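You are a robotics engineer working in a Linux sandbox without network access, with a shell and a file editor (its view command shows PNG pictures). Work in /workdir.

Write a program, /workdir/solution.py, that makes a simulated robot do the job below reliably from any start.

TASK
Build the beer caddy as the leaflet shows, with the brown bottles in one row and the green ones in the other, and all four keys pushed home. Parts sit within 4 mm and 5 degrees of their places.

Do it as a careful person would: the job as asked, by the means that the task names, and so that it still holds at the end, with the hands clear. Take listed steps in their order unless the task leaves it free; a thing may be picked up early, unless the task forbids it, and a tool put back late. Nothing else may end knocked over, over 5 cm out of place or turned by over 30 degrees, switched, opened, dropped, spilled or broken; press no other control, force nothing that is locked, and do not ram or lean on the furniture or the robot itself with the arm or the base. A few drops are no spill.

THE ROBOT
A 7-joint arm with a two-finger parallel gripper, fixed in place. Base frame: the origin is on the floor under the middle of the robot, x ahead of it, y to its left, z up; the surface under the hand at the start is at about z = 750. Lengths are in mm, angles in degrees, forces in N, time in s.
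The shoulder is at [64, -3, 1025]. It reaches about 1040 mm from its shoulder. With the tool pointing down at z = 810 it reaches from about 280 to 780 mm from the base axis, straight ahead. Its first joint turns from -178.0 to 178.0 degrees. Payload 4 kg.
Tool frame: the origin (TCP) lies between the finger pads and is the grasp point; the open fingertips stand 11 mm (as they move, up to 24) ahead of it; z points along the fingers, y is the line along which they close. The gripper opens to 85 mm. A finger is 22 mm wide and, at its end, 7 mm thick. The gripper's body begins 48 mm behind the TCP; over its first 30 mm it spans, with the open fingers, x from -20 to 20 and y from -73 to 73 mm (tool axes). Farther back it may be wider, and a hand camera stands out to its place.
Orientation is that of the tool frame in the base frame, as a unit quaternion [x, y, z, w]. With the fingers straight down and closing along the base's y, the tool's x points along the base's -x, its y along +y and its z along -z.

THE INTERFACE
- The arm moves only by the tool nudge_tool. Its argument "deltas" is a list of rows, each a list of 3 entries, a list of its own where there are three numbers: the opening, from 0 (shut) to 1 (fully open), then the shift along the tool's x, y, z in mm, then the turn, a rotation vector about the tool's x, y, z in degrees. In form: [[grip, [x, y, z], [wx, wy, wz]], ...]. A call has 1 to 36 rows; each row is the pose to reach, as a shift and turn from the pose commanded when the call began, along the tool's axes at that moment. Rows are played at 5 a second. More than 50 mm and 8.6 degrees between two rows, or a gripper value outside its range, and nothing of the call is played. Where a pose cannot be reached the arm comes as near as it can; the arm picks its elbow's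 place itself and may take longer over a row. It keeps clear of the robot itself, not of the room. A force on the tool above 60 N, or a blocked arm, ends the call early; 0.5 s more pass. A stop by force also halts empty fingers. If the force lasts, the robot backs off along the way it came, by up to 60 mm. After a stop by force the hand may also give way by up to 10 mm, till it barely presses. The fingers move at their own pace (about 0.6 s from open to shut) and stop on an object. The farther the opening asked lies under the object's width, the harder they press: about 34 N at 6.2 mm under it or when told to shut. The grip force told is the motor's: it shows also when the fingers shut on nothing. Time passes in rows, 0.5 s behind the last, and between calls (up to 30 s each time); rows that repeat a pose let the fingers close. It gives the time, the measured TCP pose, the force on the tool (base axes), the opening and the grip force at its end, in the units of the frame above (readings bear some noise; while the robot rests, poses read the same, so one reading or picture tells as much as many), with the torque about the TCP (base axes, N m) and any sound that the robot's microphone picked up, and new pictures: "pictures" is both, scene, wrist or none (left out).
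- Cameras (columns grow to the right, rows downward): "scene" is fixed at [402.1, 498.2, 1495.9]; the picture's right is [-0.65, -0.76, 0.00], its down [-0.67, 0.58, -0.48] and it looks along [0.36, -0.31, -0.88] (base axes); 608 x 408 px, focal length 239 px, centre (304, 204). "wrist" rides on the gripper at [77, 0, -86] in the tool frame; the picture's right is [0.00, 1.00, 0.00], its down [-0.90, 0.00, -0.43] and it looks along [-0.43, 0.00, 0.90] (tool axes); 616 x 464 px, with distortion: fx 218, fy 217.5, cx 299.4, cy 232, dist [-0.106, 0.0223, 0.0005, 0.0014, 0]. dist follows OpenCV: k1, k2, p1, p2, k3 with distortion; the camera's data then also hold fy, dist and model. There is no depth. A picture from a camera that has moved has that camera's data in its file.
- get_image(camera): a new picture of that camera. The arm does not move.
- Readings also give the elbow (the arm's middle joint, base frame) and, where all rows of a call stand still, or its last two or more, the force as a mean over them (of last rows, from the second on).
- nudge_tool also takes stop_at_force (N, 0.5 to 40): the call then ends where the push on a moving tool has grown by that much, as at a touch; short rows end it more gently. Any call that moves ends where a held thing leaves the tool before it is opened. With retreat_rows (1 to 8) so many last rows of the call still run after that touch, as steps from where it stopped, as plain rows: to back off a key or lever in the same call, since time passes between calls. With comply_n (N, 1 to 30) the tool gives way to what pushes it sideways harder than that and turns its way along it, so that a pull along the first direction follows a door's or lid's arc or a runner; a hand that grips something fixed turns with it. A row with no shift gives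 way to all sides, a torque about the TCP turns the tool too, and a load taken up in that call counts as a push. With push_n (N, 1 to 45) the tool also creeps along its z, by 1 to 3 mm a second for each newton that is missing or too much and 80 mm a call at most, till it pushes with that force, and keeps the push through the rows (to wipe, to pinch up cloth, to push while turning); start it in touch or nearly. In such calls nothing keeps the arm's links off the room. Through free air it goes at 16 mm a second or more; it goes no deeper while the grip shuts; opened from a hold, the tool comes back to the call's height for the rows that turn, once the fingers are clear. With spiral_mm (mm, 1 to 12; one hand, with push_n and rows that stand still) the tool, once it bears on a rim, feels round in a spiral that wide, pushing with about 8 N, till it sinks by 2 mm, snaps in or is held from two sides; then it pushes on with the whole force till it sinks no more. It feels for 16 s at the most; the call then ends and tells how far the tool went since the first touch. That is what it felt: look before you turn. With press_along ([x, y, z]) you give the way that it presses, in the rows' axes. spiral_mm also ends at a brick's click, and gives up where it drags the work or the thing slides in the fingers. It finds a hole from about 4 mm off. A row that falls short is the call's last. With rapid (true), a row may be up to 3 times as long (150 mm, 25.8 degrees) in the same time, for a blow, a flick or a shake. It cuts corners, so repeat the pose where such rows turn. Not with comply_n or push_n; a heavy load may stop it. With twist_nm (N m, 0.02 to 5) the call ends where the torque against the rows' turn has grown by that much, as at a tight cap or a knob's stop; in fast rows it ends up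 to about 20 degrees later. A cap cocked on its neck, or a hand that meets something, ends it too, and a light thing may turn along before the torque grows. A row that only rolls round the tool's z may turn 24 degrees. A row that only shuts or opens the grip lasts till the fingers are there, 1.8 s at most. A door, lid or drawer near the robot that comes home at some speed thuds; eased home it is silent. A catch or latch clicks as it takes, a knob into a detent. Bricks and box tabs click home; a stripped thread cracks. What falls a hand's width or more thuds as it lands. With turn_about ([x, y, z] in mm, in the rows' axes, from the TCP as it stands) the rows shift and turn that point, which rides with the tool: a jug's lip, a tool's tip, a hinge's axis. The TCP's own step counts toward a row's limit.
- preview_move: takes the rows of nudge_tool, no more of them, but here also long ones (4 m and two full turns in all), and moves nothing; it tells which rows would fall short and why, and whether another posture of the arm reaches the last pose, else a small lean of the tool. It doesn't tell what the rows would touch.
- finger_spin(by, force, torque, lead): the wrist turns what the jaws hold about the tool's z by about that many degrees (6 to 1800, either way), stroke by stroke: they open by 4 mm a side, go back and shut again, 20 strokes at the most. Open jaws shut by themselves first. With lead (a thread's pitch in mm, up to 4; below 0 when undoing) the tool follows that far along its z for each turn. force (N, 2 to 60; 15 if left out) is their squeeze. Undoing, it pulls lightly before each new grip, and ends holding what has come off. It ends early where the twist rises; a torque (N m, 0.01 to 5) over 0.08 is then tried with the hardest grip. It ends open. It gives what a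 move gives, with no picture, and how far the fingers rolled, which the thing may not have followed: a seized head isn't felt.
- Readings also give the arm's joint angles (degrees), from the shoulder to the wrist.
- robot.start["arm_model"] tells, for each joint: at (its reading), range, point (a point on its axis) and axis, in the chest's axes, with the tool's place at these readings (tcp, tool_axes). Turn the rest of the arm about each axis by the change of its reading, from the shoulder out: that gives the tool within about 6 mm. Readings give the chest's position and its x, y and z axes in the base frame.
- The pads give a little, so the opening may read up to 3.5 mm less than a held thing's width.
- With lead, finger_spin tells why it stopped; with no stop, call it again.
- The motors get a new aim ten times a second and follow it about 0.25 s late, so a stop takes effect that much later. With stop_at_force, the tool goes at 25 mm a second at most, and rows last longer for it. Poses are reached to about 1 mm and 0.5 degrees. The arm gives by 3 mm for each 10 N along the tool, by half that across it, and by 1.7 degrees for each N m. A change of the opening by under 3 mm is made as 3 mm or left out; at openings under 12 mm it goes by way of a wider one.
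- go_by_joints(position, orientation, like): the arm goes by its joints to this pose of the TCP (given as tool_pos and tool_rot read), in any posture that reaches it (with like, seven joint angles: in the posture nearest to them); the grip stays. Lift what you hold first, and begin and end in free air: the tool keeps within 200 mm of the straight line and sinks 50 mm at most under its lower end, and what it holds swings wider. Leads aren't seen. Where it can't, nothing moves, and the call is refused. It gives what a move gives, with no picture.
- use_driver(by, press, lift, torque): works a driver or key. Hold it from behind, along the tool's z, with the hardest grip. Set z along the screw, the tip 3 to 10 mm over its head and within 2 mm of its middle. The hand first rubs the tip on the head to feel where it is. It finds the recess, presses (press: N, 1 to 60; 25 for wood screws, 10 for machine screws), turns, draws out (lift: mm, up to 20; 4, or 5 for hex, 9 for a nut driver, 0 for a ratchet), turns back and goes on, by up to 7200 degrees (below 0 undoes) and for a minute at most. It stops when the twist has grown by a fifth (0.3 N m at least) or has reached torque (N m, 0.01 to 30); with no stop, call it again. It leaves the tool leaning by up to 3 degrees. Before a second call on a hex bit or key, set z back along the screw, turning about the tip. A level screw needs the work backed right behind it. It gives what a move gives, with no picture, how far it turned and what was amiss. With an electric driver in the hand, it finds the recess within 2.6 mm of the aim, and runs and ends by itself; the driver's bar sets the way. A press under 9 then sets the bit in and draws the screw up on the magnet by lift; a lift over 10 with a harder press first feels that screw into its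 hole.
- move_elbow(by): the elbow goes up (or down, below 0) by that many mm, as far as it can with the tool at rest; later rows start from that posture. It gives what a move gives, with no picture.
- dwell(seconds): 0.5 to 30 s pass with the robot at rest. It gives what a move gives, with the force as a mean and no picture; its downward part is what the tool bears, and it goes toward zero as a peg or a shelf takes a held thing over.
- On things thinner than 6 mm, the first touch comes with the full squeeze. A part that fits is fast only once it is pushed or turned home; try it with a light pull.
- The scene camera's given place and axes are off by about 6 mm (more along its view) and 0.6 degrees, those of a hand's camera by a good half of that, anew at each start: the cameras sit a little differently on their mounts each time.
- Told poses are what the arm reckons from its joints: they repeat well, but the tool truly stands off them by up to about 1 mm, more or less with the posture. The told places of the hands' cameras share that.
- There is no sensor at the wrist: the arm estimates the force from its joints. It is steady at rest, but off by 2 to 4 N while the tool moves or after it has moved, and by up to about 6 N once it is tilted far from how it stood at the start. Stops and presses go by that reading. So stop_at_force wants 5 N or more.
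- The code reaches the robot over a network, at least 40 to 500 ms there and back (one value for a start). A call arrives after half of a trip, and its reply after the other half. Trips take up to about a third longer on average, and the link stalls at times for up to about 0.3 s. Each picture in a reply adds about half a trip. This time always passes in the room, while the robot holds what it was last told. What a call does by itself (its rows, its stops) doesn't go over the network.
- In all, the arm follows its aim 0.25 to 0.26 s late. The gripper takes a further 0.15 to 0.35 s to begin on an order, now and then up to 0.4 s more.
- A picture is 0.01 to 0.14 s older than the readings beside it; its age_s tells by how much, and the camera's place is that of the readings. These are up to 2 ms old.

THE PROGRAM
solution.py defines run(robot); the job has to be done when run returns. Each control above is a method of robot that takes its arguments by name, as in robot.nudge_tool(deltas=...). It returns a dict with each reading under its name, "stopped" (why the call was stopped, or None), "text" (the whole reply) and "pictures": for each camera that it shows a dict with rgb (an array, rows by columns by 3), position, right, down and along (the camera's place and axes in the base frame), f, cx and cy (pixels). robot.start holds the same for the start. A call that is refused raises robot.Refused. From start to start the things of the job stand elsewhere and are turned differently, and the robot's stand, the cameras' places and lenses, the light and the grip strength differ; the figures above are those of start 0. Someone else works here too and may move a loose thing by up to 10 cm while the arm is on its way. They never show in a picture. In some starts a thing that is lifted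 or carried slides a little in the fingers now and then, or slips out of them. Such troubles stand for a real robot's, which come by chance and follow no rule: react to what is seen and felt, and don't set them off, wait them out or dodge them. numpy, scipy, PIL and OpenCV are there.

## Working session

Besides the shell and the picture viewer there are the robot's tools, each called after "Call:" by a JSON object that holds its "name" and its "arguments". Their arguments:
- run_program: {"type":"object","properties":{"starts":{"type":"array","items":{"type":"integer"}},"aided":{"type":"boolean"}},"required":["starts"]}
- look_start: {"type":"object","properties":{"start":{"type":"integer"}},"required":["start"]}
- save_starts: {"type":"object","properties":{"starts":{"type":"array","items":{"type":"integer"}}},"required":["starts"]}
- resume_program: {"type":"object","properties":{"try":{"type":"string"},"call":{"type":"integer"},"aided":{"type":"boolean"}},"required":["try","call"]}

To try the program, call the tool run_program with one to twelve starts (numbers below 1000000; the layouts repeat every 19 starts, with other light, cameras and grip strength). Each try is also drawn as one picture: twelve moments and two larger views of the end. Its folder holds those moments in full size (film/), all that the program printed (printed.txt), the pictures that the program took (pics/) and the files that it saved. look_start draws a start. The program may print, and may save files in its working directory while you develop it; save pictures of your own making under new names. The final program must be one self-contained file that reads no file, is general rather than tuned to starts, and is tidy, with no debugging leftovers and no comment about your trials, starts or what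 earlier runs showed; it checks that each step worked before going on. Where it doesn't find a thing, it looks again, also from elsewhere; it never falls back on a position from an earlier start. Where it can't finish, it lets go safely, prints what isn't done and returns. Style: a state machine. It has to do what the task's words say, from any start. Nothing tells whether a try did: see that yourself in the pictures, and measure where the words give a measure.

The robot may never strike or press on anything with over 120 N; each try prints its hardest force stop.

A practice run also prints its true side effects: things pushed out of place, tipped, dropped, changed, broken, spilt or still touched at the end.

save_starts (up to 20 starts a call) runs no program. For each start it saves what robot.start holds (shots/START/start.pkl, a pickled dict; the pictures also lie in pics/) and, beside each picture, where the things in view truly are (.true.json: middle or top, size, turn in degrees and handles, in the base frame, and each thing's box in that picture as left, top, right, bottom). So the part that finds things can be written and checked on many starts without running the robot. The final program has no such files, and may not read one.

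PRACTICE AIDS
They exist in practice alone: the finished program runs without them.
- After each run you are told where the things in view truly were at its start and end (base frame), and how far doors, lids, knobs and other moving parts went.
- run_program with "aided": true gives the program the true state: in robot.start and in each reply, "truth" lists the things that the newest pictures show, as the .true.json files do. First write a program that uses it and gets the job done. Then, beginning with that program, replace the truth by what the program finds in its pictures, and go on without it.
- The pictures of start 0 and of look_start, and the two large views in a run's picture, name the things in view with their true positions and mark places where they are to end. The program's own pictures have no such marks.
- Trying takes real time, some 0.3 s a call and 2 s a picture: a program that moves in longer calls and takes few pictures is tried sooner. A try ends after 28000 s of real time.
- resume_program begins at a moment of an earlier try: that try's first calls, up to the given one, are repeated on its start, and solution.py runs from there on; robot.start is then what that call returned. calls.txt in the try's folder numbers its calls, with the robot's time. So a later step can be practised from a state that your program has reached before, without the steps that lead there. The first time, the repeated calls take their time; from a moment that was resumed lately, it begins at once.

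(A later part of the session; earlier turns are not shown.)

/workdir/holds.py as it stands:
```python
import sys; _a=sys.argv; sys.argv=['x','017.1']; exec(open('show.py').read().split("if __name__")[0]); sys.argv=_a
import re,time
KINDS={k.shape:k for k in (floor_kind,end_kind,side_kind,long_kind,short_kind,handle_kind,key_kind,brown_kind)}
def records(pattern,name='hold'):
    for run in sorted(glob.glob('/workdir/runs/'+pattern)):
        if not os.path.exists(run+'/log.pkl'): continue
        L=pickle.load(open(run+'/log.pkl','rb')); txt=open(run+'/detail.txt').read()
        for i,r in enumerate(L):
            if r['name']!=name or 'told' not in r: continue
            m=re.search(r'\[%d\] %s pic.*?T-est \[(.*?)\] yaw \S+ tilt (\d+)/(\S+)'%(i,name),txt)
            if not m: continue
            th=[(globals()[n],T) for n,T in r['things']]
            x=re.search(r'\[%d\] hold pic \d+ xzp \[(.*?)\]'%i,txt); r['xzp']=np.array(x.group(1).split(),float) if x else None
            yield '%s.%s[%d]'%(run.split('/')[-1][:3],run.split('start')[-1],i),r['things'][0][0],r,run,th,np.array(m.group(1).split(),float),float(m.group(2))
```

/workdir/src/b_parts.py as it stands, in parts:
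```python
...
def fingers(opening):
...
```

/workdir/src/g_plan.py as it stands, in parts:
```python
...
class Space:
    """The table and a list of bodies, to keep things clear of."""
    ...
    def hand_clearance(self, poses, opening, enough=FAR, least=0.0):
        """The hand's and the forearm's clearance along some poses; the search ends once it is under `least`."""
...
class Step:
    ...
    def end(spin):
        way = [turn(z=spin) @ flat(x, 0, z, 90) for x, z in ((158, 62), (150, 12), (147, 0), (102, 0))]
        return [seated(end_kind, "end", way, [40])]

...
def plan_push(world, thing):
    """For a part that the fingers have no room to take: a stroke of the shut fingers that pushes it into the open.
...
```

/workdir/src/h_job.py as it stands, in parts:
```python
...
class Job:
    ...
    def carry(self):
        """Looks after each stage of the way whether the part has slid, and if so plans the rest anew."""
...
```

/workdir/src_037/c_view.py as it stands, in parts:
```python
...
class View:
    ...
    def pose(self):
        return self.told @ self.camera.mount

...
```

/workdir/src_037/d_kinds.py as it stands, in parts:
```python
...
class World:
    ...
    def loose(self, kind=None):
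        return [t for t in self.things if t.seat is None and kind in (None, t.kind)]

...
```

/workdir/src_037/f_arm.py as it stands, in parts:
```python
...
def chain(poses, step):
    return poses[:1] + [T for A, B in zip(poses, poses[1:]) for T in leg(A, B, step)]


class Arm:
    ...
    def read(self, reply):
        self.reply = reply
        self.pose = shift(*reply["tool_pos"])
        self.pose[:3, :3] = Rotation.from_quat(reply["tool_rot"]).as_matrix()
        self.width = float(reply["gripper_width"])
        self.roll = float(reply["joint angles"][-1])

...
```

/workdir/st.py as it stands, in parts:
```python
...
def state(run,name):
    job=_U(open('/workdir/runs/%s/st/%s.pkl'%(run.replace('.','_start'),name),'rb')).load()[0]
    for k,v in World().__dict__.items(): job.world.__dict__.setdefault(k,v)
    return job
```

```bash
cd /workdir && cat src/h_job.py | sed -n 1,330p
```

```text
# ---------------------------------------------------------------- the job

SURVEY = [hand_pose(point, heading) for point, heading in (
    ((430, -280, 1130), -125), ((450, 0, 1130), -90), ((430, 330, 1130), -50), ((430, 470, 1110), -75),
    ((540, 330, 1080), 205), ((600, 60, 1080), 180), ((470, 180, 1130), 105), ((470, -150, 1130), 75))]
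LOOKOUT = 1130.0
HEADROOM = Shape([box((230, 1100), (-750, 750), (TABLE, TABLE + 280))])
CLOSE_BY = (200, 250, 310, 380)
PATIENCE = 12
END_PLAY = 4.0
GUIDING_OPENING = 8.0


class Trouble(Exception):
    """Something did not go as planned."""


class Job:
    """The state machine. Each state is a method that returns the next state, or None at the end."""

    def __init__(self, robot):
        self.arm, self.world, self.jobs = Arm(robot), World(), leaflet_jobs()
        self.done = 0
        self.transfer = self.last = self.steps = self.held = self.sighting = None
        self.way_out, self.shunned, self.troubles, self.moves = [], [], 0, 0

    def run(self, state):
        while state:
            try:
                state = state()
            except Exception as trouble:
                print("Trouble:", trouble)
                self.troubles += 1
                state = self.recover if self.troubles < PATIENCE + 3 else None
        if self.done < len(self.jobs):
            print("Not done:", ", ".join(job[0].title for job in self.jobs[self.done:]))

    # ------------------------------------------------------------ moving and looking

    def stages(self, goal, space=None):
        """A free way to a pose: rows, each lot with its options."""
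        arm, load, table, carried = self.arm, None, None, []
        if self.held is not None:
            carried = [self.transfer.thing]
            load = carry(self.held, carried[0].shape.surface)
            table = self.world.table if carried[0].kind in SLATS + (end_kind, key_kind) else None
        self.way_out = []
        space = space or Space(self.world.bodies(carried))
        found = route(arm.aim, arm.roll, goal, space, int(round(arm.width)), load, table)
        if found is None:
            raise Trouble("there is no free way")
        return [(rows, options) for rows, options in zip(found, ({}, {"stop_at_force": 20})) if rows]

    def drive(self, rows, options):
        for lot in np.array_split(rows, len(rows) // 20 + 1):
            if not self.arm.play([*lot, lot[-1]], free=True, **options):
                raise Trouble("the arm was stopped on its way")
            self.arm.lift_elbow()

    def travel(self, goal, space=None):
        for stage in self.stages(goal, space):
            self.drive(*stage)

    def guarded(self, *goals, step=8.0, force=12.0):
        if not self.arm.move(*goals, step=step, stop_at_force=force, free=True):
            raise Trouble("the hand touched something")

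    def back_off(self, pose):
        self.arm.move(pose @ shift(z=-STANDOFF), step=8, stop_at_force=15, free=True)

    def look_at(self, thing, count, distances, earlier=()):
        views = list(earlier)
        for _ in range(count):
            goal = viewpoint(self.world, self.arm, thing, views, distances)
            if goal is not None:
                self.travel(goal)
                views.append(self.arm.view())
        return views

    def way(self):
        """The tool's poses that take the held part along its step."""
        transfer, world = self.transfer, self.world
        return [T @ transfer.put @ inv(self.held) for T in transfer.step.placed(world.floor.pose, world.sway)]

    def heading(self):
        """The direction of the step's last leg."""
        gate, end = self.way()[-2:]
        return (end - gate)[:3, 3] / norm((end - gate)[:3, 3])

    def short_of(self, goal, along):
        return (goal[:3, 3] - self.arm.pose[:3, 3]) @ along

    def touch(self, goal, along, force=7.0):
        """Goes to a pose and a little beyond, till something bears the tool. Returns how far beyond that was."""
        push = self.arm.give(force * along)
        for count in (1, 2, 3):
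            aim = shift(*count * push) @ goal
            stopped = not self.arm.move(aim, step=3, stop_at_force=force + 9)
            if stopped or self.short_of(aim, along) > 0.45 * push @ along:
                break
        return -self.short_of(goal, along)

    def confirm(self, thing, found, pose):
        """Takes a part's pose from a close look. If that doesn't show it, the robot takes stock anew, once a spot."""
        if found:
            thing.pose = pose
        elif not self.world.doubted(thing.middle):
            self.world.doubts.append(thing.middle)
            self.shunned = [entry for entry in self.shunned if entry[0] is not thing]
            raise Trouble("the " + thing.kind.name + " is not where it was")

    def holding(self):
        return self.held is not None and self.arm.width > 2

    def sight(self, view):
        thing, grasp = self.transfer.thing, self.transfer.grasp
        self.sighting = Sighting(view, thing.kind, self.held, grasp.width, self.world.bodies([thing]))

    def follow_slide(self, view):
        """Allows for a slide of the part in the fingers, and tells whether there was one."""
        transfer = self.transfer
        change, slid, share = self.sighting.follow(view)
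        if share < 0.2 and transfer.step.seat is not None:
            raise Trouble("the " + transfer.thing.kind.name + " has moved in the fingers")
        self.held = change @ self.held
        if share < 0.62 and transfer.grasp.rough and transfer.thing.kind in SLATS:
            fit = fit_swing(view, self.world, transfer.thing, self.held, self.sighting.pivot)
            if fit.share > share + 0.3:
                self.held, slid = fit.held, True
                self.sight(view)
        return slid

    def check_hold(self):
        """A part that has slid so far that the hand can't take it to its seat has to be put back."""
        world, transfer = self.world, self.transfer
        grasp = copy.copy(transfer.grasp)
        grasp.hold = inv(self.held)
        if transfer.step.seat is not None and norm(unscrew(self.held @ transfer.grasp.hold)) > 3:
            way = chain(transfer.step.placed(world.floor.pose, world.sway)[-3:], 16)
            space = Space(world.bodies([transfer.thing]))
            if best_hold(transfer.thing.kind, way, grasp, space, [transfer.put], 0.1)[1] is None:
                transfer.attempts = max(transfer.attempts, 1)
                raise Trouble("the " + transfer.thing.kind.name + " has slid too far in the fingers")

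    def measure_hold(self, view, leeway=1.0, pushes=()):
        """Measures just where the part sits in the fingers, and where the caddy is."""
        world = self.world
        fit = fit_hold(view, world, self.transfer.thing, self.held, leeway, pushes)
        if self.transfer.step.seat is not None:
            if fit.support < 0.35:
                raise Trouble("the caddy is not where it was")
            world.set_caddy(fit.caddy, fit.sway)
        return fit.held

    # ------------------------------------------------------------ states: finding things

    def rise(self):
        """Brings the arm into its usual posture, high over the table."""
        arm = self.arm
        if self.world.floor is None or arm.twisted():
            arm.move(raised(arm.aim, max(0.0, LOOKOUT - arm.aim[2, 3])), stop_at_force=15, free=True)
        if arm.twisted():
            arm.untwist(LOOKOUT)
        return self.survey

    def survey(self):
        """Looks over the whole table; after repeated troubles, from other places each time."""
        world, views, chance = self.world, [], np.random.default_rng(self.troubles)
        for goal in sorted((SURVEY, SURVEY[::-1]), key=lambda poses: abs(posture(poses[0])[1] - self.arm.roll))[0]:
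            other = shift(*chance.uniform(-70, 70, 2)) @ goal @ turn(z=chance.uniform(-40, 40))
            goal = other if self.troubles > 1 and reach_room([other]) > 8 else goal
            self.travel(goal, Space([(HEADROOM, np.eye(4))]) if world.floor is None else None)
            views.append(self.arm.view())
        if world.floor is None:
            balance(views)
            floor = spot_floor(Chart(views))
            floor = None if floor is None else calibrate(views, floor, (9, 6, 4, 3, 2, 2))
            if floor is None:
                raise Trouble("the caddy's floor is not to be seen")
            chart = Chart(views)
            world.rack, world.tray = find_rack(chart), find_tray(chart)
            if world.rack is None or world.tray is None:
                raise Trouble("the rack or the tray is not to be seen")
            world.leaflet, world.table = find_leaflet(chart), find_table(chart)
            world.floor = Thing(floor_kind, floor)
            world.floor.seat = np.eye(4)
            world.things = [world.floor, Thing(handle_kind, world.tray @ HANDLE_REST)]
            world.things += [Thing(kind, world.rack @ T) for kind, T in RACK_SLOTS]
        chart = Chart(views)
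        if not locate_caddy(chart, world):
            raise Trouble("the caddy is not to be seen")
        strays = [] if world.site is None else check_panels(views, world, self.transfer and self.transfer.thing)
        take_stock(chart, world)
        for handle in world.built(handle_kind):
            world.set_caddy(world.floor.pose, world.sway + fit_seat(views, world, handle, np.eye(3)[0]).values[0])
        last = self.last
        wobbly = last and last.thing.kind is long_kind and last.retakes < 4
        if wobbly and abs(fit_seat(views, world, last.thing, -UP).values[3]) > 5:
            self.transfer, self.last, self.done = last, None, self.done - 1
            return self.verify
        if world.site is None:
            return functools.partial(self.calibrate, views)
        return functools.partial(self.examine, strays, views)

    def examine(self, strays, overview=()):
        """Panels that have strayed get a closer look from several sides."""
        for thing in strays:
            fit = find_panel([*overview, *self.look_at(thing, 3, (280, 330, 400))], self.world, thing)
            thing.pose = fit.pose
            self.confirm(thing, fit.score > (0.9 if overview else 0.5), fit.pose)
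        return self.plan

    def calibrate(self, views):
        world = self.world
        views = self.look_at(world.floor, 4, (230, 280, 330)) + views
        floor = calibrate(views, world.floor.pose, (3, 2, 2), world.bodies([world.floor]))
        if floor is None:
            raise Trouble("the caddy's floor is not where it was")
        world.set_caddy(floor)
        world.site = choose_site(world, self.jobs)
        if world.site is None:
            raise Trouble("there is no room to build in")
        return self.plan

    # ------------------------------------------------------------ states: moving one part

    def plan(self):
        world, floor = self.world, self.world.floor
        self.moves += 1
        if self.done == len(self.jobs) or self.moves > 2 * PATIENCE:
            return self.finish
        slides, in_the_way = floor_slides(world) if world.astray() else ([], [])
        in_the_way += within(WORK_ZONE, world.site, world.small()) if self.done < 4 else []
        if in_the_way:
            things, self.steps = in_the_way[:1], aside_steps(world, in_the_way[0])
        elif slides:
            things, self.steps = [floor], slides
        else:
            self.steps = self.jobs[self.done]
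            things = world.loose(self.steps[0].kind)
            if self.steps[0].kind is handle_kind and not things:
                things = world.built(handle_kind)
                self.steps = [step for step in self.steps if step.way[0][0, 3] * things[0].seat[0, 3] > 0]
        self.transfer = plan_transfer(world, things, self.steps, self.shunned)
        return self.inspect if self.transfer else functools.partial(self.make_room, things)

    def make_room(self, things):
        """None of the parts can be taken. A key or bottle beside one is moved away, or it is pushed into the open."""
        world, arm = self.world, self.arm
        things, self.shunned = [t for t in things if t.seat is None and not self.shunned], []
        for thing in things:
            for other in within(thing.shape, thing.pose, [t for t in world.small() if t not in things], 30):
                self.steps = aside_steps(world, other)
                self.transfer = plan_transfer(world, [other], self.steps)
                if self.transfer:
                    return self.inspect
            push = plan_push(world, thing) if thing.strayed or thing.kind is key_kind else None
            if push:
                (behind, start, end), offset = push
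                self.travel(behind)
                self.way_out = [start, behind]
                arm.grip(0)
                self.guarded(start, force=10)
                arm.move(end, step=4, stop_at_force=10)
                self.back_off(shift(*-4 * offset / norm(offset)) @ arm.aim)
                arm.grip(16)
                thing.pose = shift(*offset) @ thing.pose
                return functools.partial(self.examine, [thing]) if thing.strayed else self.survey
        raise Trouble("there is no way to go on with the " + self.jobs[self.done][0].title)

    def inspect(self):
        """Keys and lying bottles get a closer look from two sides."""
        world, thing = self.world, self.transfer.thing
        if thing.kind is key_kind or thing.kind in BOTTLES and tilt_of(thing.pose) > 45:
            views, before = self.look_at(thing, 2, CLOSE_BY), thing.pose
            if thing.kind is key_kind:
                score, pose = fit_key(views, world, carry(before, KEY_HEAD))
                if score < 0.7:
                    score, pose = fit_key(self.look_at(thing, 2, CLOSE_BY, views), world, carry(before, KEY_HEAD))
                self.confirm(thing, score > 0.3, pose)
            else:
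                fit = refit(views, world, thing)
                self.confirm(thing, fit.found, fit.pose)
            thing.pose = min((thing.pose @ spin for spin in thing.kind.symmetries),
                             key=lambda T: norm(unscrew(inv(before) @ T)[3:]))
            if norm(carry(thing.pose, thing.shape.corners) - carry(before, thing.shape.corners)).max() > 1.5:
                self.transfer = plan_transfer(world, [thing], self.steps, self.shunned)
                if self.transfer is None:
                    return self.plan
        return self.pick

    def pick(self):
        arm, transfer = self.arm, self.transfer
        thing, grasp = transfer.thing, transfer.grasp
        self.shunned.append((thing, grasp))
        self.travel(thing.pose @ transfer.take @ grasp.hold @ shift(z=-STANDOFF))
        if not transfer.retakes:
            fit = refit([arm.view()], self.world, thing)
            self.confirm(thing, fit.found, fit.pose)
            transfer.home = thing.pose @ transfer.take
        goal = thing.pose @ transfer.take @ grasp.hold
        self.way_out = [goal, goal @ shift(z=-STANDOFF)]
        arm.move(self.way_out[-1], opening=grasp.opening, free=True)
        self.guarded(goal @ shift(z=-12), goal, force=10)
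        arm.grip(0)
        if arm.width < 2 or abs(arm.width + 1 - grasp.width) > (7 if grasp.rough else 3.5):
            self.world.doubts.append(thing.middle)
            raise Trouble("the fingers missed the " + thing.kind.name)
        self.shunned.pop()
        if thing.kind is handle_kind:
            thing.seat, self.world.sway = None, 0.0
        error = unscrew(inv(arm.pose) @ goal)
        self.held = screw(error * (1, 0, 1, 0, 1, 0)) @ inv(grasp.hold)
        self.sight(arm.view())
        self.held = self.sighting.play @ self.held
        if transfer.exit is None:
            self.way_out = self.way()[::-1]
            return self.seat
        self.way_out = [arm.aim] + [move @ arm.aim for move in transfer.exit]
        self.guarded(*self.way_out[1:], force=25)
        return self.approach if transfer.step.joined else self.carry if grasp.carried is grasp else self.hang

    def hang(self):
        """Finds how far an end has swung that was lifted by its taper. The hand turns till the camera sees its face."""
        arm, transfer, hinge = self.arm, self.transfer, self.sighting.pivot
        turned = [arm.aim @ hinge @ turn(y=angle) @ inv(hinge) for angle in range(-48, 49, 4)]
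        self.guarded(min([arm.aim] + [T for T in turned if reach_room([arm.aim, T], arm.roll) > 5],
                         key=lambda T: abs(carry(T, EYE)[2] - T[2, 3] - 70)))
```

```bash
cd /workdir && cat src/h_job.py | sed -n 330,590p; cat t82.py
```

```text
                         key=lambda T: abs(carry(T, EYE)[2] - T[2, 3] - 70)))
        view = arm.view()
        self.held = fit_swing(view, self.world, transfer.thing, self.held, hinge).held
        self.sight(view)
        return self.carry

    def carry(self):
        """Looks after each stage of the way whether the part has slid, and if so plans the rest anew."""
        if self.transfer.attempts:
            self.follow_slide(self.arm.view())
        stages = self.stages(self.way()[0])
        for _ in range(5):
            self.drive(*stages.pop(0))
            if not (stages and self.transfer.thing.kind is key_kind) and self.follow_slide(self.arm.view()):
                stages = self.stages(self.way()[0])
            if not stages:
                break
        return self.approach

    def approach(self):
        self.way_out = self.way()[::-1]
        self.guarded(*self.way()[:-2], force=15)
        return self.align

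    def align(self):
        for _ in range(4):
            view = self.arm.view()
            self.follow_slide(view)
            self.held = self.measure_hold(view)
            goal = self.way()[-3]
            if norm(unscrew(inv(self.arm.pose) @ goal) * (1, 1, 1, 2, 2, 2)) < 3:
                break
            self.guarded(goal, step=4)
        self.check_hold()
        return self.insert

    def insert(self):
        arm, step = self.arm, self.transfer.step
        self.way_out = self.way()[::-1]
        if step.kind is end_kind and step.seat is not None:
            gate = self.way()[-2]
            self.guarded(raised(gate, 11), step=4)
            self.held = inv(gate) @ raised(gate @ self.held, self.touch(gate, -UP))
        arm.move(self.way()[-2], step=4, stop_at_force=14, free=step.kind is not end_kind)
        for entry in step.entries:
            self.enter(self.heading(), entry)
        return self.seat

    def seat(self):
        """Takes the part the rest of its way. One that binds there is let go, as it would lift the caddy if pulled."""
        world, step = self.world, self.transfer.step
        end, along = self.way()[-1], self.heading()
        if step.seat is None:
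            if self.set_down(along, ()) > 16:
                raise Trouble("something is in the way")
        elif step.kind is end_kind:
            self.push_end(along)
        elif step.kind is handle_kind:
            self.guarded(shift(*END_PLAY * along) @ end, end, step=4, force=9)
        elif step.kind is short_kind:
            self.arm.move(end, step=3, stop_at_force=12, free=True)
        else:
            self.set_down(along, (18, 30) if step.kind is key_kind or self.transfer.retakes else ())
            if step.kind is key_kind and world.built(handle_kind) and self.done == len(self.jobs) - 2:
                self.centre_handle()
        return self.release

    def enter(self, along, entry):
        """Takes the part past a rim. While it catches, the robot looks again and feels round in wider circles.
        The handle is pushed lightly and far, as the ends lean and the whole caddy slides."""
        arm, step = self.arm, self.transfer.step
        force, depth = (7, 12) if step.kind is handle_kind and step.seat is not None else (14, 6)
        u = np.cross(along, (0.6, 0.8, 0.0) if abs(along[2]) > 0.5 else UP)
        u, v = u / norm(u), np.cross(along, u / norm(u))
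        depths = np.arange(entry + 2.0, max(entry - depth - 0.1, 0.9), -1.0)
        for radius in np.array([0.0, 1.2, -2.2, 3.2]) * (-1.6 if self.transfer.attempts % 2 else 1):
            end = self.way()[-1]
            if not arm.move(shift(*-(entry + 3) * along) @ end, step=5, stop_at_force=force):
                raise Trouble("the part is stuck")
            rows = [shift(*-depth * along + radius * (i < 9) * (np.cos(1.4 * i) * u + np.sin(1.4 * i) * v)) @ end
                    for i, depth in enumerate(depths)]
            inside = shift(*-depths[-1] * along) @ end
            if arm.play(rows + [inside], stop_at_force=force) and self.short_of(inside, along) < 1.8:
                return
            if not self.holding():
                break
            arm.move(shift(*-(entry + 5) * along) @ end, step=4, free=True)
            self.held = self.measure_hold(arm.view(), 0.5, (4, -4, 8, -8))
        raise Trouble("the part does not go in")

    def set_down(self, along, pushes):
        """Lowers the part till it is borne, then pushes with each of some forces while it is short of its place.
        Returns how far short it has stopped."""
        arm, end = self.arm, self.way()[-1]
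        if arm.move(shift(*-5 * along) @ end, step=4, stop_at_force=12):
            self.touch(end, along)
        for force in pushes:
            if self.short_of(end, along) > 2:
                self.touch(end, along, force)
        short = self.short_of(end, along)
        self.held = inv(end) @ shift(*short * along) @ end @ self.held
        arm.move(self.way()[-1])
        return short

    def push_end(self, along):
        """Slides an end home in short pushes, and looks each time how far the floor has given way. Where it binds,
        the fingers let it settle on the table."""
        arm, floor = self.arm, self.world.floor
        start, gap = floor.middle, self.short_of(self.way()[-1], along)
        for _ in range(12):
            arm.move(shift(*min(2.5, 8 - gap) * along) @ self.way()[-1], step=4, stop_at_force=16)
            if not self.holding():
                break
            self.measure_hold(arm.view(), 0.5, (4, -4, 8, -8))
            before, gap = gap, self.short_of(self.way()[-1], along)
            if gap < 0.6 or norm(floor.middle - start) > 15:
                break
            if gap > before - min(4, before / 2):
                arm.grip(self.transfer.grasp.width + 6)
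                arm.grip(0)

    def centre_handle(self):
        """Pushes the handle by its first key, till that bears on the end and the other hole is free."""
        world = self.world
        if abs(world.sway) > 0.8:
            inward = -np.sign(self.transfer.step.seat[0, 3]) * world.floor.pose[:3, 0]
            world.set_caddy(world.floor.pose, 0.0)
            self.arm.move(shift(*END_PLAY * inward) @ self.way()[-1], step=2, stop_at_force=8)
            self.arm.move(self.way()[-1], step=2)

    def release(self):
        """The long divider is wobbly in its groove, so the fingers guide it as they leave."""
        arm, transfer = self.arm, self.transfer
        thing, step = transfer.thing, transfer.step
        if not self.holding():
            raise Trouble("the " + thing.kind.name + " has slipped out")
        arm.grip(max(transfer.grasp.opening, 16))
        if step.kind is long_kind and step.seat is not None:
            arm.grip(GUIDING_OPENING)
        if step.seat is None:
            aside = (arm.pose @ self.held - step.way[-1] @ transfer.put)[:2, 3]
            thing.pose, thing.strayed = shift(*aside) @ step.rest @ transfer.put, thing in self.world.panels()
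        else:
            thing.seat = step.seat
            self.world.set_caddy(self.world.floor.pose)
        self.held, self.way_out = None, []
        self.back_off(arm.aim)
        if step.seat is not None:
            return self.verify
        return self.survey if transfer.attempts else functools.partial(self.examine, [thing] * thing.strayed)

    def verify(self):
        """Looks whether the part is in its seat, in doubt from more sides. One that is short of it is pushed on,
        and else put in again."""
        world, transfer = self.world, self.transfer
        thing, step = transfer.thing, transfer.step
        views = [self.arm.view()]
        fit = fit_seat(views, world, thing, step.along)
        if fit.error > 0.55 or fit.share < 0.55 or fit.count < 20:
            views = self.look_at(thing, 2, (260, 330, 400), views)
            fit = fit_seat(views, world, thing, step.along)
        if fit.share < 0.25:
            thing.seat = None
            raise Trouble("the " + thing.kind.name + " is not in its place")
        world.set_caddy(fit.caddy, world.sway + fit.values[0] if thing.kind is handle_kind else fit.sway)
        if thing.kind is long_kind and abs(fit.values[3]) > 5 and transfer.retakes < 4:
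            thing.pose = fit.pose
            transfer.retakes += 1
            return self.straighten
        if fit.error > 0.9 and transfer.retakes < 3:
            gate, end = step.placed(world.floor.pose, world.sway)[-2:]
            in_line = norm(np.cross(fit.values[:3], step.along)) < 3 and norm(fit.values[3:6]) < 8
            thing.seat, thing.pose, transfer.take = None, fit.pose, transfer.put
            transfer.exit = None if in_line and transfer.retakes != 1 else [shift(*(gate - end)[:3, 3])]
            transfer.retakes += 1
            return self.pick
        if fit.error > 1:
            print("Not done well: the", thing.kind.name, "seems to be off its place")
        if thing.kind is handle_kind:
            self.jobs[-2:] = sorted(self.jobs[-2:], key=lambda job: -job[0].seat[0, 3] * world.sway)
        self.done += 1
        self.troubles, self.moves, self.shunned, self.last = 0, 0, [], transfer
        return self.plan

    def straighten(self):
        """Stands up the long divider, which has tipped over in its groove. The hand leans away from the side."""
        arm, transfer, caddy = self.arm, self.transfer, self.world.floor.pose
        side = np.sign(carry(inv(caddy), transfer.thing.middle)[1])
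        upright = caddy @ transfer.step.seat @ transfer.put @ transfer.grasp.hold
        beside = caddy @ shift(0, 20 * side, 68) @ turn(x=10 * side) @ shift(z=-62) @ inv(caddy) @ upright
        self.travel(beside @ shift(z=-30))
        self.way_out = [upright, beside, beside @ shift(z=-30)]
        arm.grip(34)
        self.guarded(beside, upright, step=5)
        arm.grip(0)
        self.held = inv(transfer.grasp.hold)
        return self.release

    # ------------------------------------------------------------ states: troubles, and the end

    def recover(self):
        """Backs out. A part that is still held is tried once more, then put back; else the robot takes stock anew."""
        arm, transfer = self.arm, self.transfer
        way_out, self.way_out = chain(self.way_out or [arm.aim, raised(arm.aim, 15)], 5), []
        dropped_in = False
        if not self.holding():
            if self.held is not None and transfer.step.seat is not None:
                dropped_in = norm((arm.pose - self.way()[-1])[:2, 3]) < 15
                way_out = chain([arm.aim, arm.aim @ shift(z=-STANDOFF)], 5) if dropped_in else way_out
            if self.held is not None and transfer.thing in self.world.panels():
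                transfer.thing.pose = self.world.lowered(transfer.thing.shape, arm.pose @ self.held)
                transfer.thing.strayed = True
            self.held = None
            if arm.opening == 0 and transfer:
                arm.grip(max(transfer.grasp.opening, 16))
        nearest = np.argmin([norm((T - arm.pose)[:3, 3]) for T in way_out])
        arm.move(*way_out[nearest:], step=6, stop_at_force=30, free=True)
        if dropped_in:
            transfer.thing.seat = transfer.step.seat
            self.world.set_caddy(self.world.floor.pose)
            return self.verify
        if not self.holding():
            self.held = None
            return self.rise if self.troubles < PATIENCE else self.finish
        if transfer.step.joined:
            transfer.thing.seat = transfer.origin
            return self.let_go
        transfer.attempts += 1
        if transfer.attempts > 4 or self.troubles > PATIENCE:
            return self.let_go
        if transfer.attempts == 2:
            self.shunned += [(transfer.thing, transfer.grasp)] * (self.troubles > 3)
            transfer.step, transfer.put = return_step(transfer.thing.kind, transfer.home), np.eye(4)
        return self.carry

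    def let_go(self):
        """Lowers a part that can't be put anywhere till something bears it, and opens."""
        arm = self.arm
        if not self.transfer.step.joined:
            arm.move(raised(arm.aim, TABLE - arm.aim[2, 3]), step=5, stop_at_force=8)
        arm.grip(max(self.transfer.grasp.opening, 16))
        self.transfer.thing.pose, self.held = arm.pose @ self.held, None
        self.back_off(arm.aim)
        return self.rise if self.troubles < PATIENCE else self.finish

    def finish(self):
        self.troubles = PATIENCE + 2
        self.travel(SURVEY[1])
        return None


def run(robot):
    job = Job(robot)
    job.run(job.rise)
exec(open('st.py').read())
def rep(r):
    if r is None: return None
    st,o=r; return 'start %s dir %s offset %s room %.0f'%(st[1][:3,3].round(),st[1][:3,2].round(2),o.round(),reach_room(st))
if sys.argv[1]=='k':
    job=state('038.109','593_plan'); w=job.world; key=w.loose(key_kind)[0]
    print('spots',[s[:2].tolist() for s in free_spots(w,key)])
    tr=plan_transfer(w,[key],job.jobs[18]); print(tr.step.way[-1][:3,3])
    key.pose=pickle.load(open('/tmp/k109.pkl','rb'))
    t=time.time(); print(rep(plan_push(w,key)),time.time()-t)
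else:
    job=state('038.107','78_plan'); w=job.world; end=w.loose(end_kind)[0]
    fs=sorted(glob.glob('runs/037_start107/pics/*_wrist.json')); vs=[loadview(f[:-5],job.arm.camera,28) for f in fs[32:54]]
    vs=[v for v in vs if v.frames(v.pixels(np.array([515,-624,768.])))][:6]
    end.pose=shift(515,-624,768)@turn(x=95)@shift(*-END.centre); end.strayed=True
    f=find_panel(vs,w,end); end.pose=f.pose; print(f.score,end.middle,end.pose[:3,2],'table',w.table.corners[::2,:2].tolist()); pickle.dump(f.pose,open('/tmp/e107.pkl','wb'))
    t=time.time(); print(plan_transfer(w,[end],job.jobs[1]),time.time()-t); print(rep(plan_push(w,end)),time.time()-t)
    tile([overlay(v,[(END,end.pose)],s=1,crop=(0,0,616,464)) for v in vs[:2]],2)
```

```bash
cd /workdir && cat src/b_parts.py && ls runs/040_start107/ runs/040_start107/film | head -40; cat st.py
```

```text
# ---------------------------------------------------------------- the parts
# Each part stands on its origin, with x along its length and z up.

def frame(xs, ys, zs, hole_xs, hole_ys):
    """A flat box with an upright hole."""
    return [box((xs[0], hole_xs[0]), ys, zs), box((hole_xs[1], xs[1]), ys, zs),
            box(hole_xs, (ys[0], hole_ys[0]), zs), box(hole_xs, (hole_ys[1], ys[1]), zs)]


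def tapered(x0, x1, ys, zs, bevel):
    return np.vstack([box([x0], ys, zs), box([x1], (ys[0] + bevel, ys[1] - bevel), (zs[0] + bevel, zs[1] - bevel))])


FLOOR = Shape(
    mirrored([box((-96, 96), (3.5, 62), (14, 26)), box((-96, 96), (44, 60), (0, 14))], 1)
    + [box((-96, 96), (-3.5, 3.5), (14, 21))]
    + mirrored(frame((96, 133), (-30, 30), (14, 26), (108, 123), (-5.5, 5.5))
               + [tapered(133, 136, (-30, 30), (14, 26), 2)], 0))

END = Shape(
    [box((-30.5, 30.5), (-6, 6), (0, 13.5)), box((-30.5, 30.5), (-6, 6), (26.5, 75))]
    + mirrored([box((30.5, 86), (-6, 6), (0, 75)),
                plate([(72.5, 75), (86, 75), (86, 115), (74.5, 115), (72.5, 113)], 12),
                plate([(0, 75), (62.5, 75), (62.5, 113), (60.5, 115), (0, 115)], 12),
                plate([(11.5, 115), (56, 115), (27, 260), (19, 268), (11.5, 268)], 12)], 0)
    + [box((-11.5, 11.5), (-6, 6), (115, 237.6)), box((-11.5, 11.5), (-6, 6), (254.6, 268))])
SIDE = Shape([box((-122, 122), (-4.5, 4.5), (40, 80)), box((-95.5, 95.5), (-4.5, 4.5), (0, 40))]
             + mirrored([box((108.5, 122), (-4.5, 4.5), (0, 40))], 0))
LONG = Shape([np.vstack([box((-95, 95), (-3, 3), (3, 35)), box((-93, 93), (-1.5, 1.5), [0])]),
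              plate([(-28.5, 35), (28.5, 35), (28.5, 63), (26.5, 65), (-26.5, 65), (-28.5, 63)], 6)]
             + mirrored([plate([(35.5, 35), (95, 35), (95, 65), (37.5, 65), (35.5, 63)], 6)], 0))
SHORT = Shape([box((-62, 62), (-3, 3), (30, 60))]
              + mirrored([plate([(3.5, 30), (62, 30), (62, 2), (60, 0), (5.5, 0), (3.5, 2)], 6)], 0))
HANDLE = Shape([box((-108, 108), (-11, 11), (0, 16))]
               + mirrored([box((108, 123), (5.5, 11), (0, 16)), box((108, 123), (-11, -5.5), (0, 16)),
                           box((123, 133), (-11, 11), (0, 16)), tapered(133, 136, (-11, 11), (0, 16), 2)], 0))
KEY = Shape([np.vstack([box((-6.7, 6.7), (-5, 5), [22]), box((-7, 7), (-5, 5), [2.5]), box((-5, 5), (-3, 3), [0])]),
             box((-7, 7), (-11, 11), (22, 44))], 2.0)
BOTTLE = Round([(27.6, 0, 27.6, 105), (27.6, 105, 13, 150), (13, 150, 13, 186), (14, 186, 14, 191)],
               [(27.6, 0), (14, 191)])
BOTTLE_CLOSE_UP = Round(BOTTLE.cones, [(27.6, 0), (27.6, 105), (14, 186), (14, 191)])

RACK_PITCH = 44.0
RACK_CHEEKS = ((-80, 1, 3, 45, 16), (80, 1, 3, 45, 16), (0, 0, 3, 65, 16), (0, -1, 4.5, 65, 16), (0, -2, 4.5, 65, 16),
               (0, -3, 6, 65, 22), (0, -4, 6, 65, 22))
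RACK = Shape([box((-159.5, 159.5), (-195, 65), (-BOARD, 0))]
             + [box((x - reach, x + reach), RACK_PITCH * row + side * np.array([half + 0.5, half + 8]), (0, top))
                for x, row, half, reach, top in RACK_CHEEKS for side in (1, -1)])
SOCKETS = np.array([(x, -54.0, 0.0) for x in (-120, -40, 40, 120)])
SOCKET_TOP = 24.0
TRAY_FITTINGS = Shape(
    [box((x - 11.5, x + 11.5), (y - 14, y + 14), (0, SOCKET_TOP)) for x, y, _ in SOCKETS]
    + mirrored([box((65, 75), (-19, 19), (0, 12))] + mirrored([box((65, 75), (11.5, 19), (12, 26))], 1), 0))
TRAY = Shape([box((-158, 158), (-80, 190), (-BOARD, 0))] + TRAY_FITTINGS.solids)
LEAFLET_SLOPE = 0.65
LEAFLET = Shape([box((-213, 213), (-3, 200), (0, 6)),
                 np.vstack([box((-213, 213), (-3, 170), [0]), box((-213, 213), (158, 170), [252])])])
PEDESTAL = Shape([box((-150, 150), (-110, 110), (0, 1100))])


# ---------------------------------------------------------------- the hand (tool frame)

def fingertip(opening):
    """How far the fingertips stand ahead of the TCP."""
    return -32.8 + np.sqrt(57.5 ** 2 - (opening / 2 - 5.5) ** 2)


def link(a, b, radius, half_width):
    """A bar between two points in y and z."""
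    ends = np.vstack([circle(radius, 0, 6)[:, :2] + end for end in (a, b)])
    return np.array([(x, y, z) for x in (-half_width, half_width) for y, z in ends[ConvexHull(ends).vertices]])


PALM_EDGE = np.array([8.0, 0.0, -49.0])
WRIST = Shape([box((-20, 20), (-22, 22), (-78, -49)),
               np.vstack([box((-20, 20), (-38, 38), (-78, -64)), circle(38, -104, 8)]),
               np.vstack([circle(39, -104, 8), circle(39, -230, 8)]),
               np.vstack([circle(41, -230, 8), circle(60, -290, 8), circle(60, -365, 8)]),
               box((-53, -30), (-16, 16), (-118, -84)), box((35, 80), (-45, 45), (-170, -135)),
               box((35, 98), (-13, 13), (-135, -105)), box((65, 98), (-13, 13), (-105, -83))], 4.0)


@functools.lru_cache(maxsize=None)
def fingers(opening):
    half, tip = opening / 2, fingertip(opening)
    swing = np.radians(33.2) - np.arcsin((half - 5.5) / 57.5)
    knuckle = 30.6 + 31.7 * np.cos(swing), -83.5 + 31.7 * np.sin(swing)
    inner, outer = (half + 7.5, tip - 44.5), (half + 25.5, tip - 51)
    return Shape(mirrored([box((-11, 11), (half, half + 7.5), (tip - 38, tip)),
                           np.vstack([box((-8, 8), (half + 7, half + 12), [tip - 6]),
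                                      box((-8, 8), (half + 7, half + 14), [tip - 38])]),
                           link(inner, outer, 7, 13), link((13.2, -77.5), inner, 6, 18.5),
                           link(knuckle, outer, 7, 13.5), link((30.6, -83.5), knuckle, 7, 13.5)], 1), 2.0)


@functools.lru_cache(maxsize=None)
def hand_points(opening):
    return np.vstack([fingers(opening).surface, WRIST.surface])
runs/040_start107/:
calls.txt
detail.txt
film
film.png
log.pkl
pics
printed.txt
solution.py
st

runs/040_start107/film:
00_219s.png
01_289s.png
02_403s.png
03_495s.png
04_613s.png
05_766s.png
06_914s.png
07_1141s.png
08_1362s.png
09_1596s.png
10_1966s.png
11_2201s.png
# offline: exec(open('st.py').read()); job=state('017.0','441_plan')
exec(open('/workdir/holds.py').read())
os.makedirs('/tmp/w',exist_ok=True); os.chdir('/tmp/w'); exec(open('/workdir/dbg.py').read().split('class _Robot')[0]+'class _Robot: pass\n'); os.chdir('/workdir')
def state(run,name):
    job=_U(open('/workdir/runs/%s/st/%s.pkl'%(run.replace('.','_start'),name),'rb')).load()[0]
    for k,v in World().__dict__.items(): job.world.__dict__.setdefault(k,v)
    return job
```

```bash
cd /workdir && cat src/f_arm.py && sed -n 120,230p src/a_geom.py
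```

```text
# ---------------------------------------------------------------- the arm

SHOULDER = np.array([60.0, 0.0, 1025.0])
UPPER_ARM, FOREARM, HAND_LENGTH = 420.8, 314.3, 309.5
ROLL_LIMIT = 168.0
FULL_OPENING = 85.0


def joint_angles(T):
    """The joint angles of the elbow-up arm at a tool pose, and the room that it has to its reach (about degrees)."""
    wrist = T[:3, 3] - HAND_LENGTH * T[:3, 2] - SHOULDER
    reach = min((norm(wrist) - 242) / 2, (722 - norm(wrist)) / 2, (norm(wrist[:2]) - 150) / 2)
    span = np.clip(norm(wrist), 242, 722)
    bend = np.arccos((span ** 2 - UPPER_ARM ** 2 - FOREARM ** 2) / (2 * UPPER_ARM * FOREARM))
    lean = np.arccos(wrist[2] / norm(wrist)) - np.arcsin(FOREARM * np.sin(bend) / span)
    R = (turn(z=bearing(wrist)) @ turn(y=np.degrees(lean + bend)))[:3, :3].T @ T[:3, :3] * (-1, -1, 1)
    return np.degrees([np.arctan2(wrist[1], wrist[0]), lean, 0.0, bend, -np.arctan2(R[1, 2], R[0, 2]),
                       np.arccos(np.clip(R[2, 2], -1, 1)), -np.arctan2(R[2, 1], -R[2, 0])]), reach


def posture(T):
    """For the elbow-up arm at a tool pose: room to its limits (about degrees), the last joint's angle, the elbow."""
    (swing, lean, _, _, twist, nod, roll), reach = joint_angles(T)
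    swing, lean = np.radians([swing, lean])
    elbow = SHOULDER + UPPER_ARM * np.array([np.sin(lean) * np.cos(swing), np.sin(lean) * np.sin(swing), np.cos(lean)])
    return min(reach, 140 - abs(twist), nod - 10, 114 - nod), roll, elbow


def reach_room(poses, roll=None):
    """The least room to the arm's limits along some poses. Given the last joint's angle now, the first pose is the
    present one, and the way is only asked not to lead farther beyond a limit than that is."""
    least, allowance = 99.0, None
    for T in poses:
        room, angle, _ = posture(T)
        start = roll is not None and allowance is None
        roll = angle if roll is None else roll + wrap(angle - roll)
        rooms = np.array([room, ROLL_LIMIT - abs(roll)])
        if allowance is None:
            allowance = np.maximum(0.0, 6.0 - rooms) * start
        least = min(least, np.min(rooms + allowance))
        if least < 0:
            break
    return least


def blend(A, B, fractions, winding=0):
    """Poses between A and B. The turn about the upright takes `winding` extra rounds."""
    change = Rotation.from_matrix(B[:3, :3] @ A[:3, :3].T).as_quat()
    roll = wrap(2 * np.degrees(np.arctan2(change[2], change[3]))) + 360 * winding
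    rest = unscrew(inv(turn(z=roll) @ A) @ B)[3:]
    poses = []
    for f in fractions:
        T = turn(z=roll * f) @ A @ turn(*rest * f)
        T[:3, 3] = A[:3, 3] + f * (B[:3, 3] - A[:3, 3])
        poses.append(T)
    return poses


def leg(A, B, step=40.0, winding=0, degrees=8.0):
    """Evenly spaced poses from A (left out) to B, no farther apart than a row may be."""
    probe = blend(A, B, (0.0, 0.01), winding)
    angle = 100 * norm(unscrew(inv(probe[0]) @ probe[1])[3:])
    count = max(1, int(np.ceil(max(norm(B[:3, 3] - A[:3, 3]) / step, angle / degrees) - 1e-6)))
    return blend(A, B, np.arange(1, count + 1) / count, winding)


def chain(poses, step):
    return poses[:1] + [T for A, B in zip(poses, poses[1:]) for T in leg(A, B, step)]


class Arm:
    """Moves the tool to poses in the base frame, and keeps the newest readings.

    Rows count from the commanded pose, which the robot doesn't tell; `aim` is a running estimate of it.
    """

    def __init__(self, robot):
        self.robot, self.camera = robot, Camera()
        self.opening = FULL_OPENING
        self.read(robot.start)
        self.forget_aim()
        self.camera.place = inv(self.pose) @ self.view().told

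    def read(self, reply):
        self.reply = reply
        self.pose = shift(*reply["tool_pos"])
        self.pose[:3, :3] = Rotation.from_quat(reply["tool_rot"]).as_matrix()
        self.width = float(reply["gripper_width"])
        self.roll = float(reply["joint angles"][-1])

    def forget_aim(self):
        self.aim, self.doubt = self.pose.copy(), np.array([3.0, 0.4]) ** 2

    def learn_aim(self):
        """Draws the estimate toward the measured pose; for a tool that touches nothing."""
        gain = self.doubt / (self.doubt + np.array([0.4, 0.08]) ** 2)
        self.aim = self.aim @ screw(np.repeat(gain, 3) * unscrew(inv(self.aim) @ self.pose))
        self.doubt = (1 - gain) * self.doubt + np.array([0.15, 0.02]) ** 2

    def play(self, poses, opening=None, free=False, **options):
        """Plays the poses as rows. Returns False if the arm was stopped or fell short."""
        if opening is not None:
            self.opening = float(np.clip(opening, 0, FULL_OPENING))
        for first in range(0, len(poses), 36):
            batch = poses[first:first + 36]
            rows = [unscrew(inv(self.aim) @ T) for T in batch]
            self.read(self.robot.nudge_tool(
                deltas=[[self.opening / FULL_OPENING, row[:3].tolist(), row[3:].tolist()] for row in rows],
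                pictures="none", **options))
            if self.reply["stopped"] or "out of reach" in self.reply["text"]:
                self.forget_aim()
                return False
            self.doubt[0] += self.doubt[1] * np.radians(norm(rows[-1][:3])) ** 2
            self.aim = batch[-1].copy()
        if free:
            self.learn_aim()
        return True

    def move(self, *goals, step=40.0, **options):
        return self.play(chain([self.aim, *goals], step)[1:] + [goals[-1]], **options)

    def lift_elbow(self):
        """The elbow sinks sideways as the hand rolls; this brings it back up."""
        sag = posture(self.pose)[2][2] - self.reply["elbow"][2]
        if sag > 35:
            self.read(self.robot.move_elbow(by=float(sag)))
            self.doubt += np.array([0.7, 0.1]) ** 2
            self.learn_aim()

    def twisted(self):
        """Whether the upper arm is bent back over the first joint, or the wrist is flipped; both limit the reach."""
        angles = self.reply["joint angles"]
        return abs(wrap(angles[0] - joint_angles(self.pose)[0][0])) > 75 or angles[5] < 0

    def untwist(self, height):
        goal = hand_pose((*self.aim[:2, 3] * 480 / norm(self.aim[:2, 3]), height), bearing(self.aim[:3, 3]) - 90)
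        self.read(self.robot.go_by_joints(position=goal[:3, 3].tolist(), like=joint_angles(goal)[0].tolist(),
                                          orientation=Rotation.from_matrix(goal[:3, :3]).as_quat().tolist()))
        self.forget_aim()

    def give(self, force):
        """How far the arm gives way to a force."""
        along = self.pose[:3, 2]
        return 0.15 * (force + along * (along @ force))

    def grip(self, opening):
        self.play([self.aim], opening)
        self.doubt[0] += 1.0

    def view(self):
        picture = self.robot.get_image(camera="wrist")["pictures"]["wrist"]
        return View(picture, self.camera, self.pose.copy(), self.width)
             if np.sum(touching[i] & touching[j]) >= 2 and norm(corners[i] - corners[j]) > 1e-3]
    return planes, edges


def skin(solid, spacing):
    """Points all over a convex solid's surface."""
    planes, edges = hull_of(solid)
    points = [np.linspace(a, b, int(norm(b - a) / spacing) + 2) for a, b in edges]
    for plane in planes:
        face = solid[np.abs(solid @ plane[:3] + plane[3]) < 1e-3]
        middle = face.mean(0)
        axes = np.linalg.svd(face - middle)[2][:2]
        steps = np.arange(-12, 13) * 2.0 * spacing
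        grid = middle + box(steps, steps, [0])[:, :2] @ axes
        points.append(grid[(grid @ planes[:, :3].T + planes[:, 3]).max(1) < 1e-3])
    return np.unique(np.round(np.vstack(points), 1), axis=0)


class Shape:
    """A union of convex solids."""

    def __init__(self, solids, spacing=3.0):
        self.solids, self.spacing = solids, spacing
        self.hulls = [hull_of(s) for s in solids]
        most = max(len(p) for p, _ in self.hulls)
        self.planes = np.array([p[np.arange(most) % len(p)] for p, _ in self.hulls])
        self.bounds = np.array([(s.min(0), s.max(0)) for s in solids])
        self.corners = np.vstack(solids)
        self.low, self.high = self.corners.min(0), self.corners.max(0)
        self.centre = (self.low + self.high) / 2
        self.radius = norm(self.high - self.low) / 2

    def surface(self):
        return np.vstack([skin(s, 3 * self.spacing) for s in self.solids])

    def creases(self):
        """Points along the edges that show, and the edges' directions there."""
        points, ways = [], []
        for a, b in (edge for _, edges in self.hulls for edge in edges):
            length = norm(b - a)
            if length < 3.5:
                continue
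            count = int((length - 2.5) / self.spacing) + 1
            way = (b - a) / length
            on_edge = (a + b) / 2 + (np.arange(count) - (count - 1) / 2)[:, None] * self.spacing * way
            u = np.cross(way, [0.3, 0.5, 0.81])
            u /= norm(u)
            ring = circle(0.2, 0, 24) @ np.array([u, np.cross(way, u), way])
            inside = self.heights((on_edge[:, None] + ring).reshape(-1, 3)).max(2).min(1) < 1e-6
            filled = inside.reshape(count, -1).mean(1)
            real = (np.abs(filled - 0.5) > 0.09) & (filled < 0.95)
            points.append(on_edge[real])
            ways.append(np.tile(way, (real.sum(), 1)))
        return np.vstack(points), np.vstack(ways)

    def edges(self, eye):
        return self.creases

    def heights(self, points):
        flat_planes = self.planes.reshape(-1, 4)
        return (points @ flat_planes[:, :3].T + flat_planes[:, 3]).reshape(len(points), *self.planes.shape[:2])

    def distance(self, points):
        """Distance from the shape, on the safe side; below 0 inside."""
        beyond = np.maximum(self.bounds[:, 0] - points[:, None], points[:, None] - self.bounds[:, 1])
        by_bounds, by_faces = norm(np.maximum(beyond, 0)), self.heights(points).max(2)
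        return np.where(by_faces > 0, np.maximum(by_bounds, by_faces), by_faces).min(1)

    def hides(self, eye, points, grow=-0.05):
        """Whether the shape lies between the eye and each point."""
        at_eye = self.heights(eye[None]) - grow
        slope = self.heights(points) - grow - at_eye
        slope[np.abs(slope) < 1e-9] = 1e-9
        crossing = -at_eye / slope
        enter = np.where(slope < 0, crossing, 0.0).max(2)
        leave = np.where(slope > 0, crossing, 1.0).min(2)
        return (np.maximum(enter, 0.0) < np.minimum(leave, 1.0)).any(1)


def apart(shape, A, B):
    """How far a shape's corners at one pose are from those at another."""
    return norm(carry(A, shape.corners)[:, None] - carry(B, shape.corners)).min(1).max()


class Round(Shape):
    """A stack of cut cones (r0, z0, r1, z1) round the z axis, with some rims (r, z) that show as edges."""

    def __init__(self, cones, rims):
        super().__init__([np.vstack([circle(r0, z0), circle(r1, z1)]) for r0, z0, r1, z1 in cones], 4.0)
        self.cones, self.rims = np.array(cones, float), np.vstack([circle(r, z, 36) for r, z in rims])

    def edges(self, eye):
        points, ways = [self.rims], [np.cross(UP, self.rims) / norm(self.rims[:, :2])[:, None]]
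        for r0, z0, r1, z1 in self.cones:
            slope = (r1 - r0) / (z1 - z0)
            facing = (r0 + slope * (eye[2] - z0)) / max(norm(eye[:2]), 1e-6)
            if abs(facing) < 0.98 and z1 - z0 > 8:
                heights = np.arange(z0 + 3, z1 - 2, self.spacing)[:, None]
                for angle in np.arctan2(eye[1], eye[0]) + np.arccos(facing) * np.array([1, -1]):
                    out = np.array([np.cos(angle), np.sin(angle), 0])
                    points.append((r0 + slope * (heights - z0)) * out + heights * UP)
                    ways.append(np.tile((UP + slope * out) / np.hypot(1, slope), (len(heights), 1)))
        return np.vstack(points), np.vstack(ways)

    def distance(self, points):
        r, z = norm(points[:, :2])[:, None], points[:, 2:]
        r0, z0, r1, z1 = self.cones.T
        slope = (r1 - r0) / (z1 - z0)
        return np.maximum((r - r0 - slope * (z - z0)) / np.hypot(1, slope), np.maximum(z0 - z, z - z1)).min(1)
```

View /workdir/runs/040_start107/film/01_289s.png

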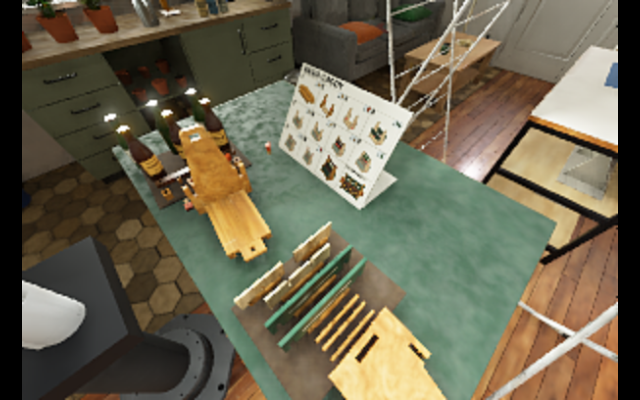

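```bash
cd /workdir && cat > t84.py <<'E'
exec(open('st.py').read())
job=state('040.107','55_plan'); w=job.world; end=w.loose(end_kind)[0]
print(end.pose.round(2)); print(carry(end.pose,np.array([[86,0,0],[-86,0,0],[86,0,115],[-86,0,115],[19,0,268],[-19,0,268.]])).round())
print('table',w.table.corners[::2,:2].tolist())
(b,s,e),o=plan_push(w,end)
own=Space([(end.shape,end.pose)])
for T in chain([s,e],6): print(T[:3,3].round(),carry(T,fingers(0).corners)[:,2].min().round(1),round(own.hand_clearance([T],0,30,-99),1))
E
OMP_NUM_THREADS=1 timeout 300 python3 t84.py
```

```text
[[   1.     0.     0.   512.9]
 [   0.    -0.1   -1.  -491.6]
 [  -0.     1.    -0.1  796.9]
 [   0.     0.     0.     1. ]]
[[ 599. -491.  797.]
 [ 427. -492.  797.]
 [ 599. -605.  779.]
 [ 427. -606.  780.]
 [ 533. -756.  756.]
 [ 495. -757.  756.]]
table [[1048.0, 594.0], [325.0, 594.0], [325.0, -606.0], [631.0, -672.0], [766.0, -690.0], [802.0, -690.0], [1027.0, -459.0], [1036.0, -441.0], [1048.0, 180.0]]
[ 574. -674.  800.] 772.4 10.2
[ 570. -670.  800.] 772.4 7.0
[ 566. -666.  800.] 772.4 3.5
[ 561. -661.  800.] 772.4 0.1
[ 557. -657.  800.] 772.4 -0.5
[ 553. -653.  800.] 772.4 -3.4
[ 549. -649.  800.] 772.4 -5.6
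[ 544. -645.  800.] 772.4 -5.7
[ 540. -640.  800.] 772.4 -5.2
```

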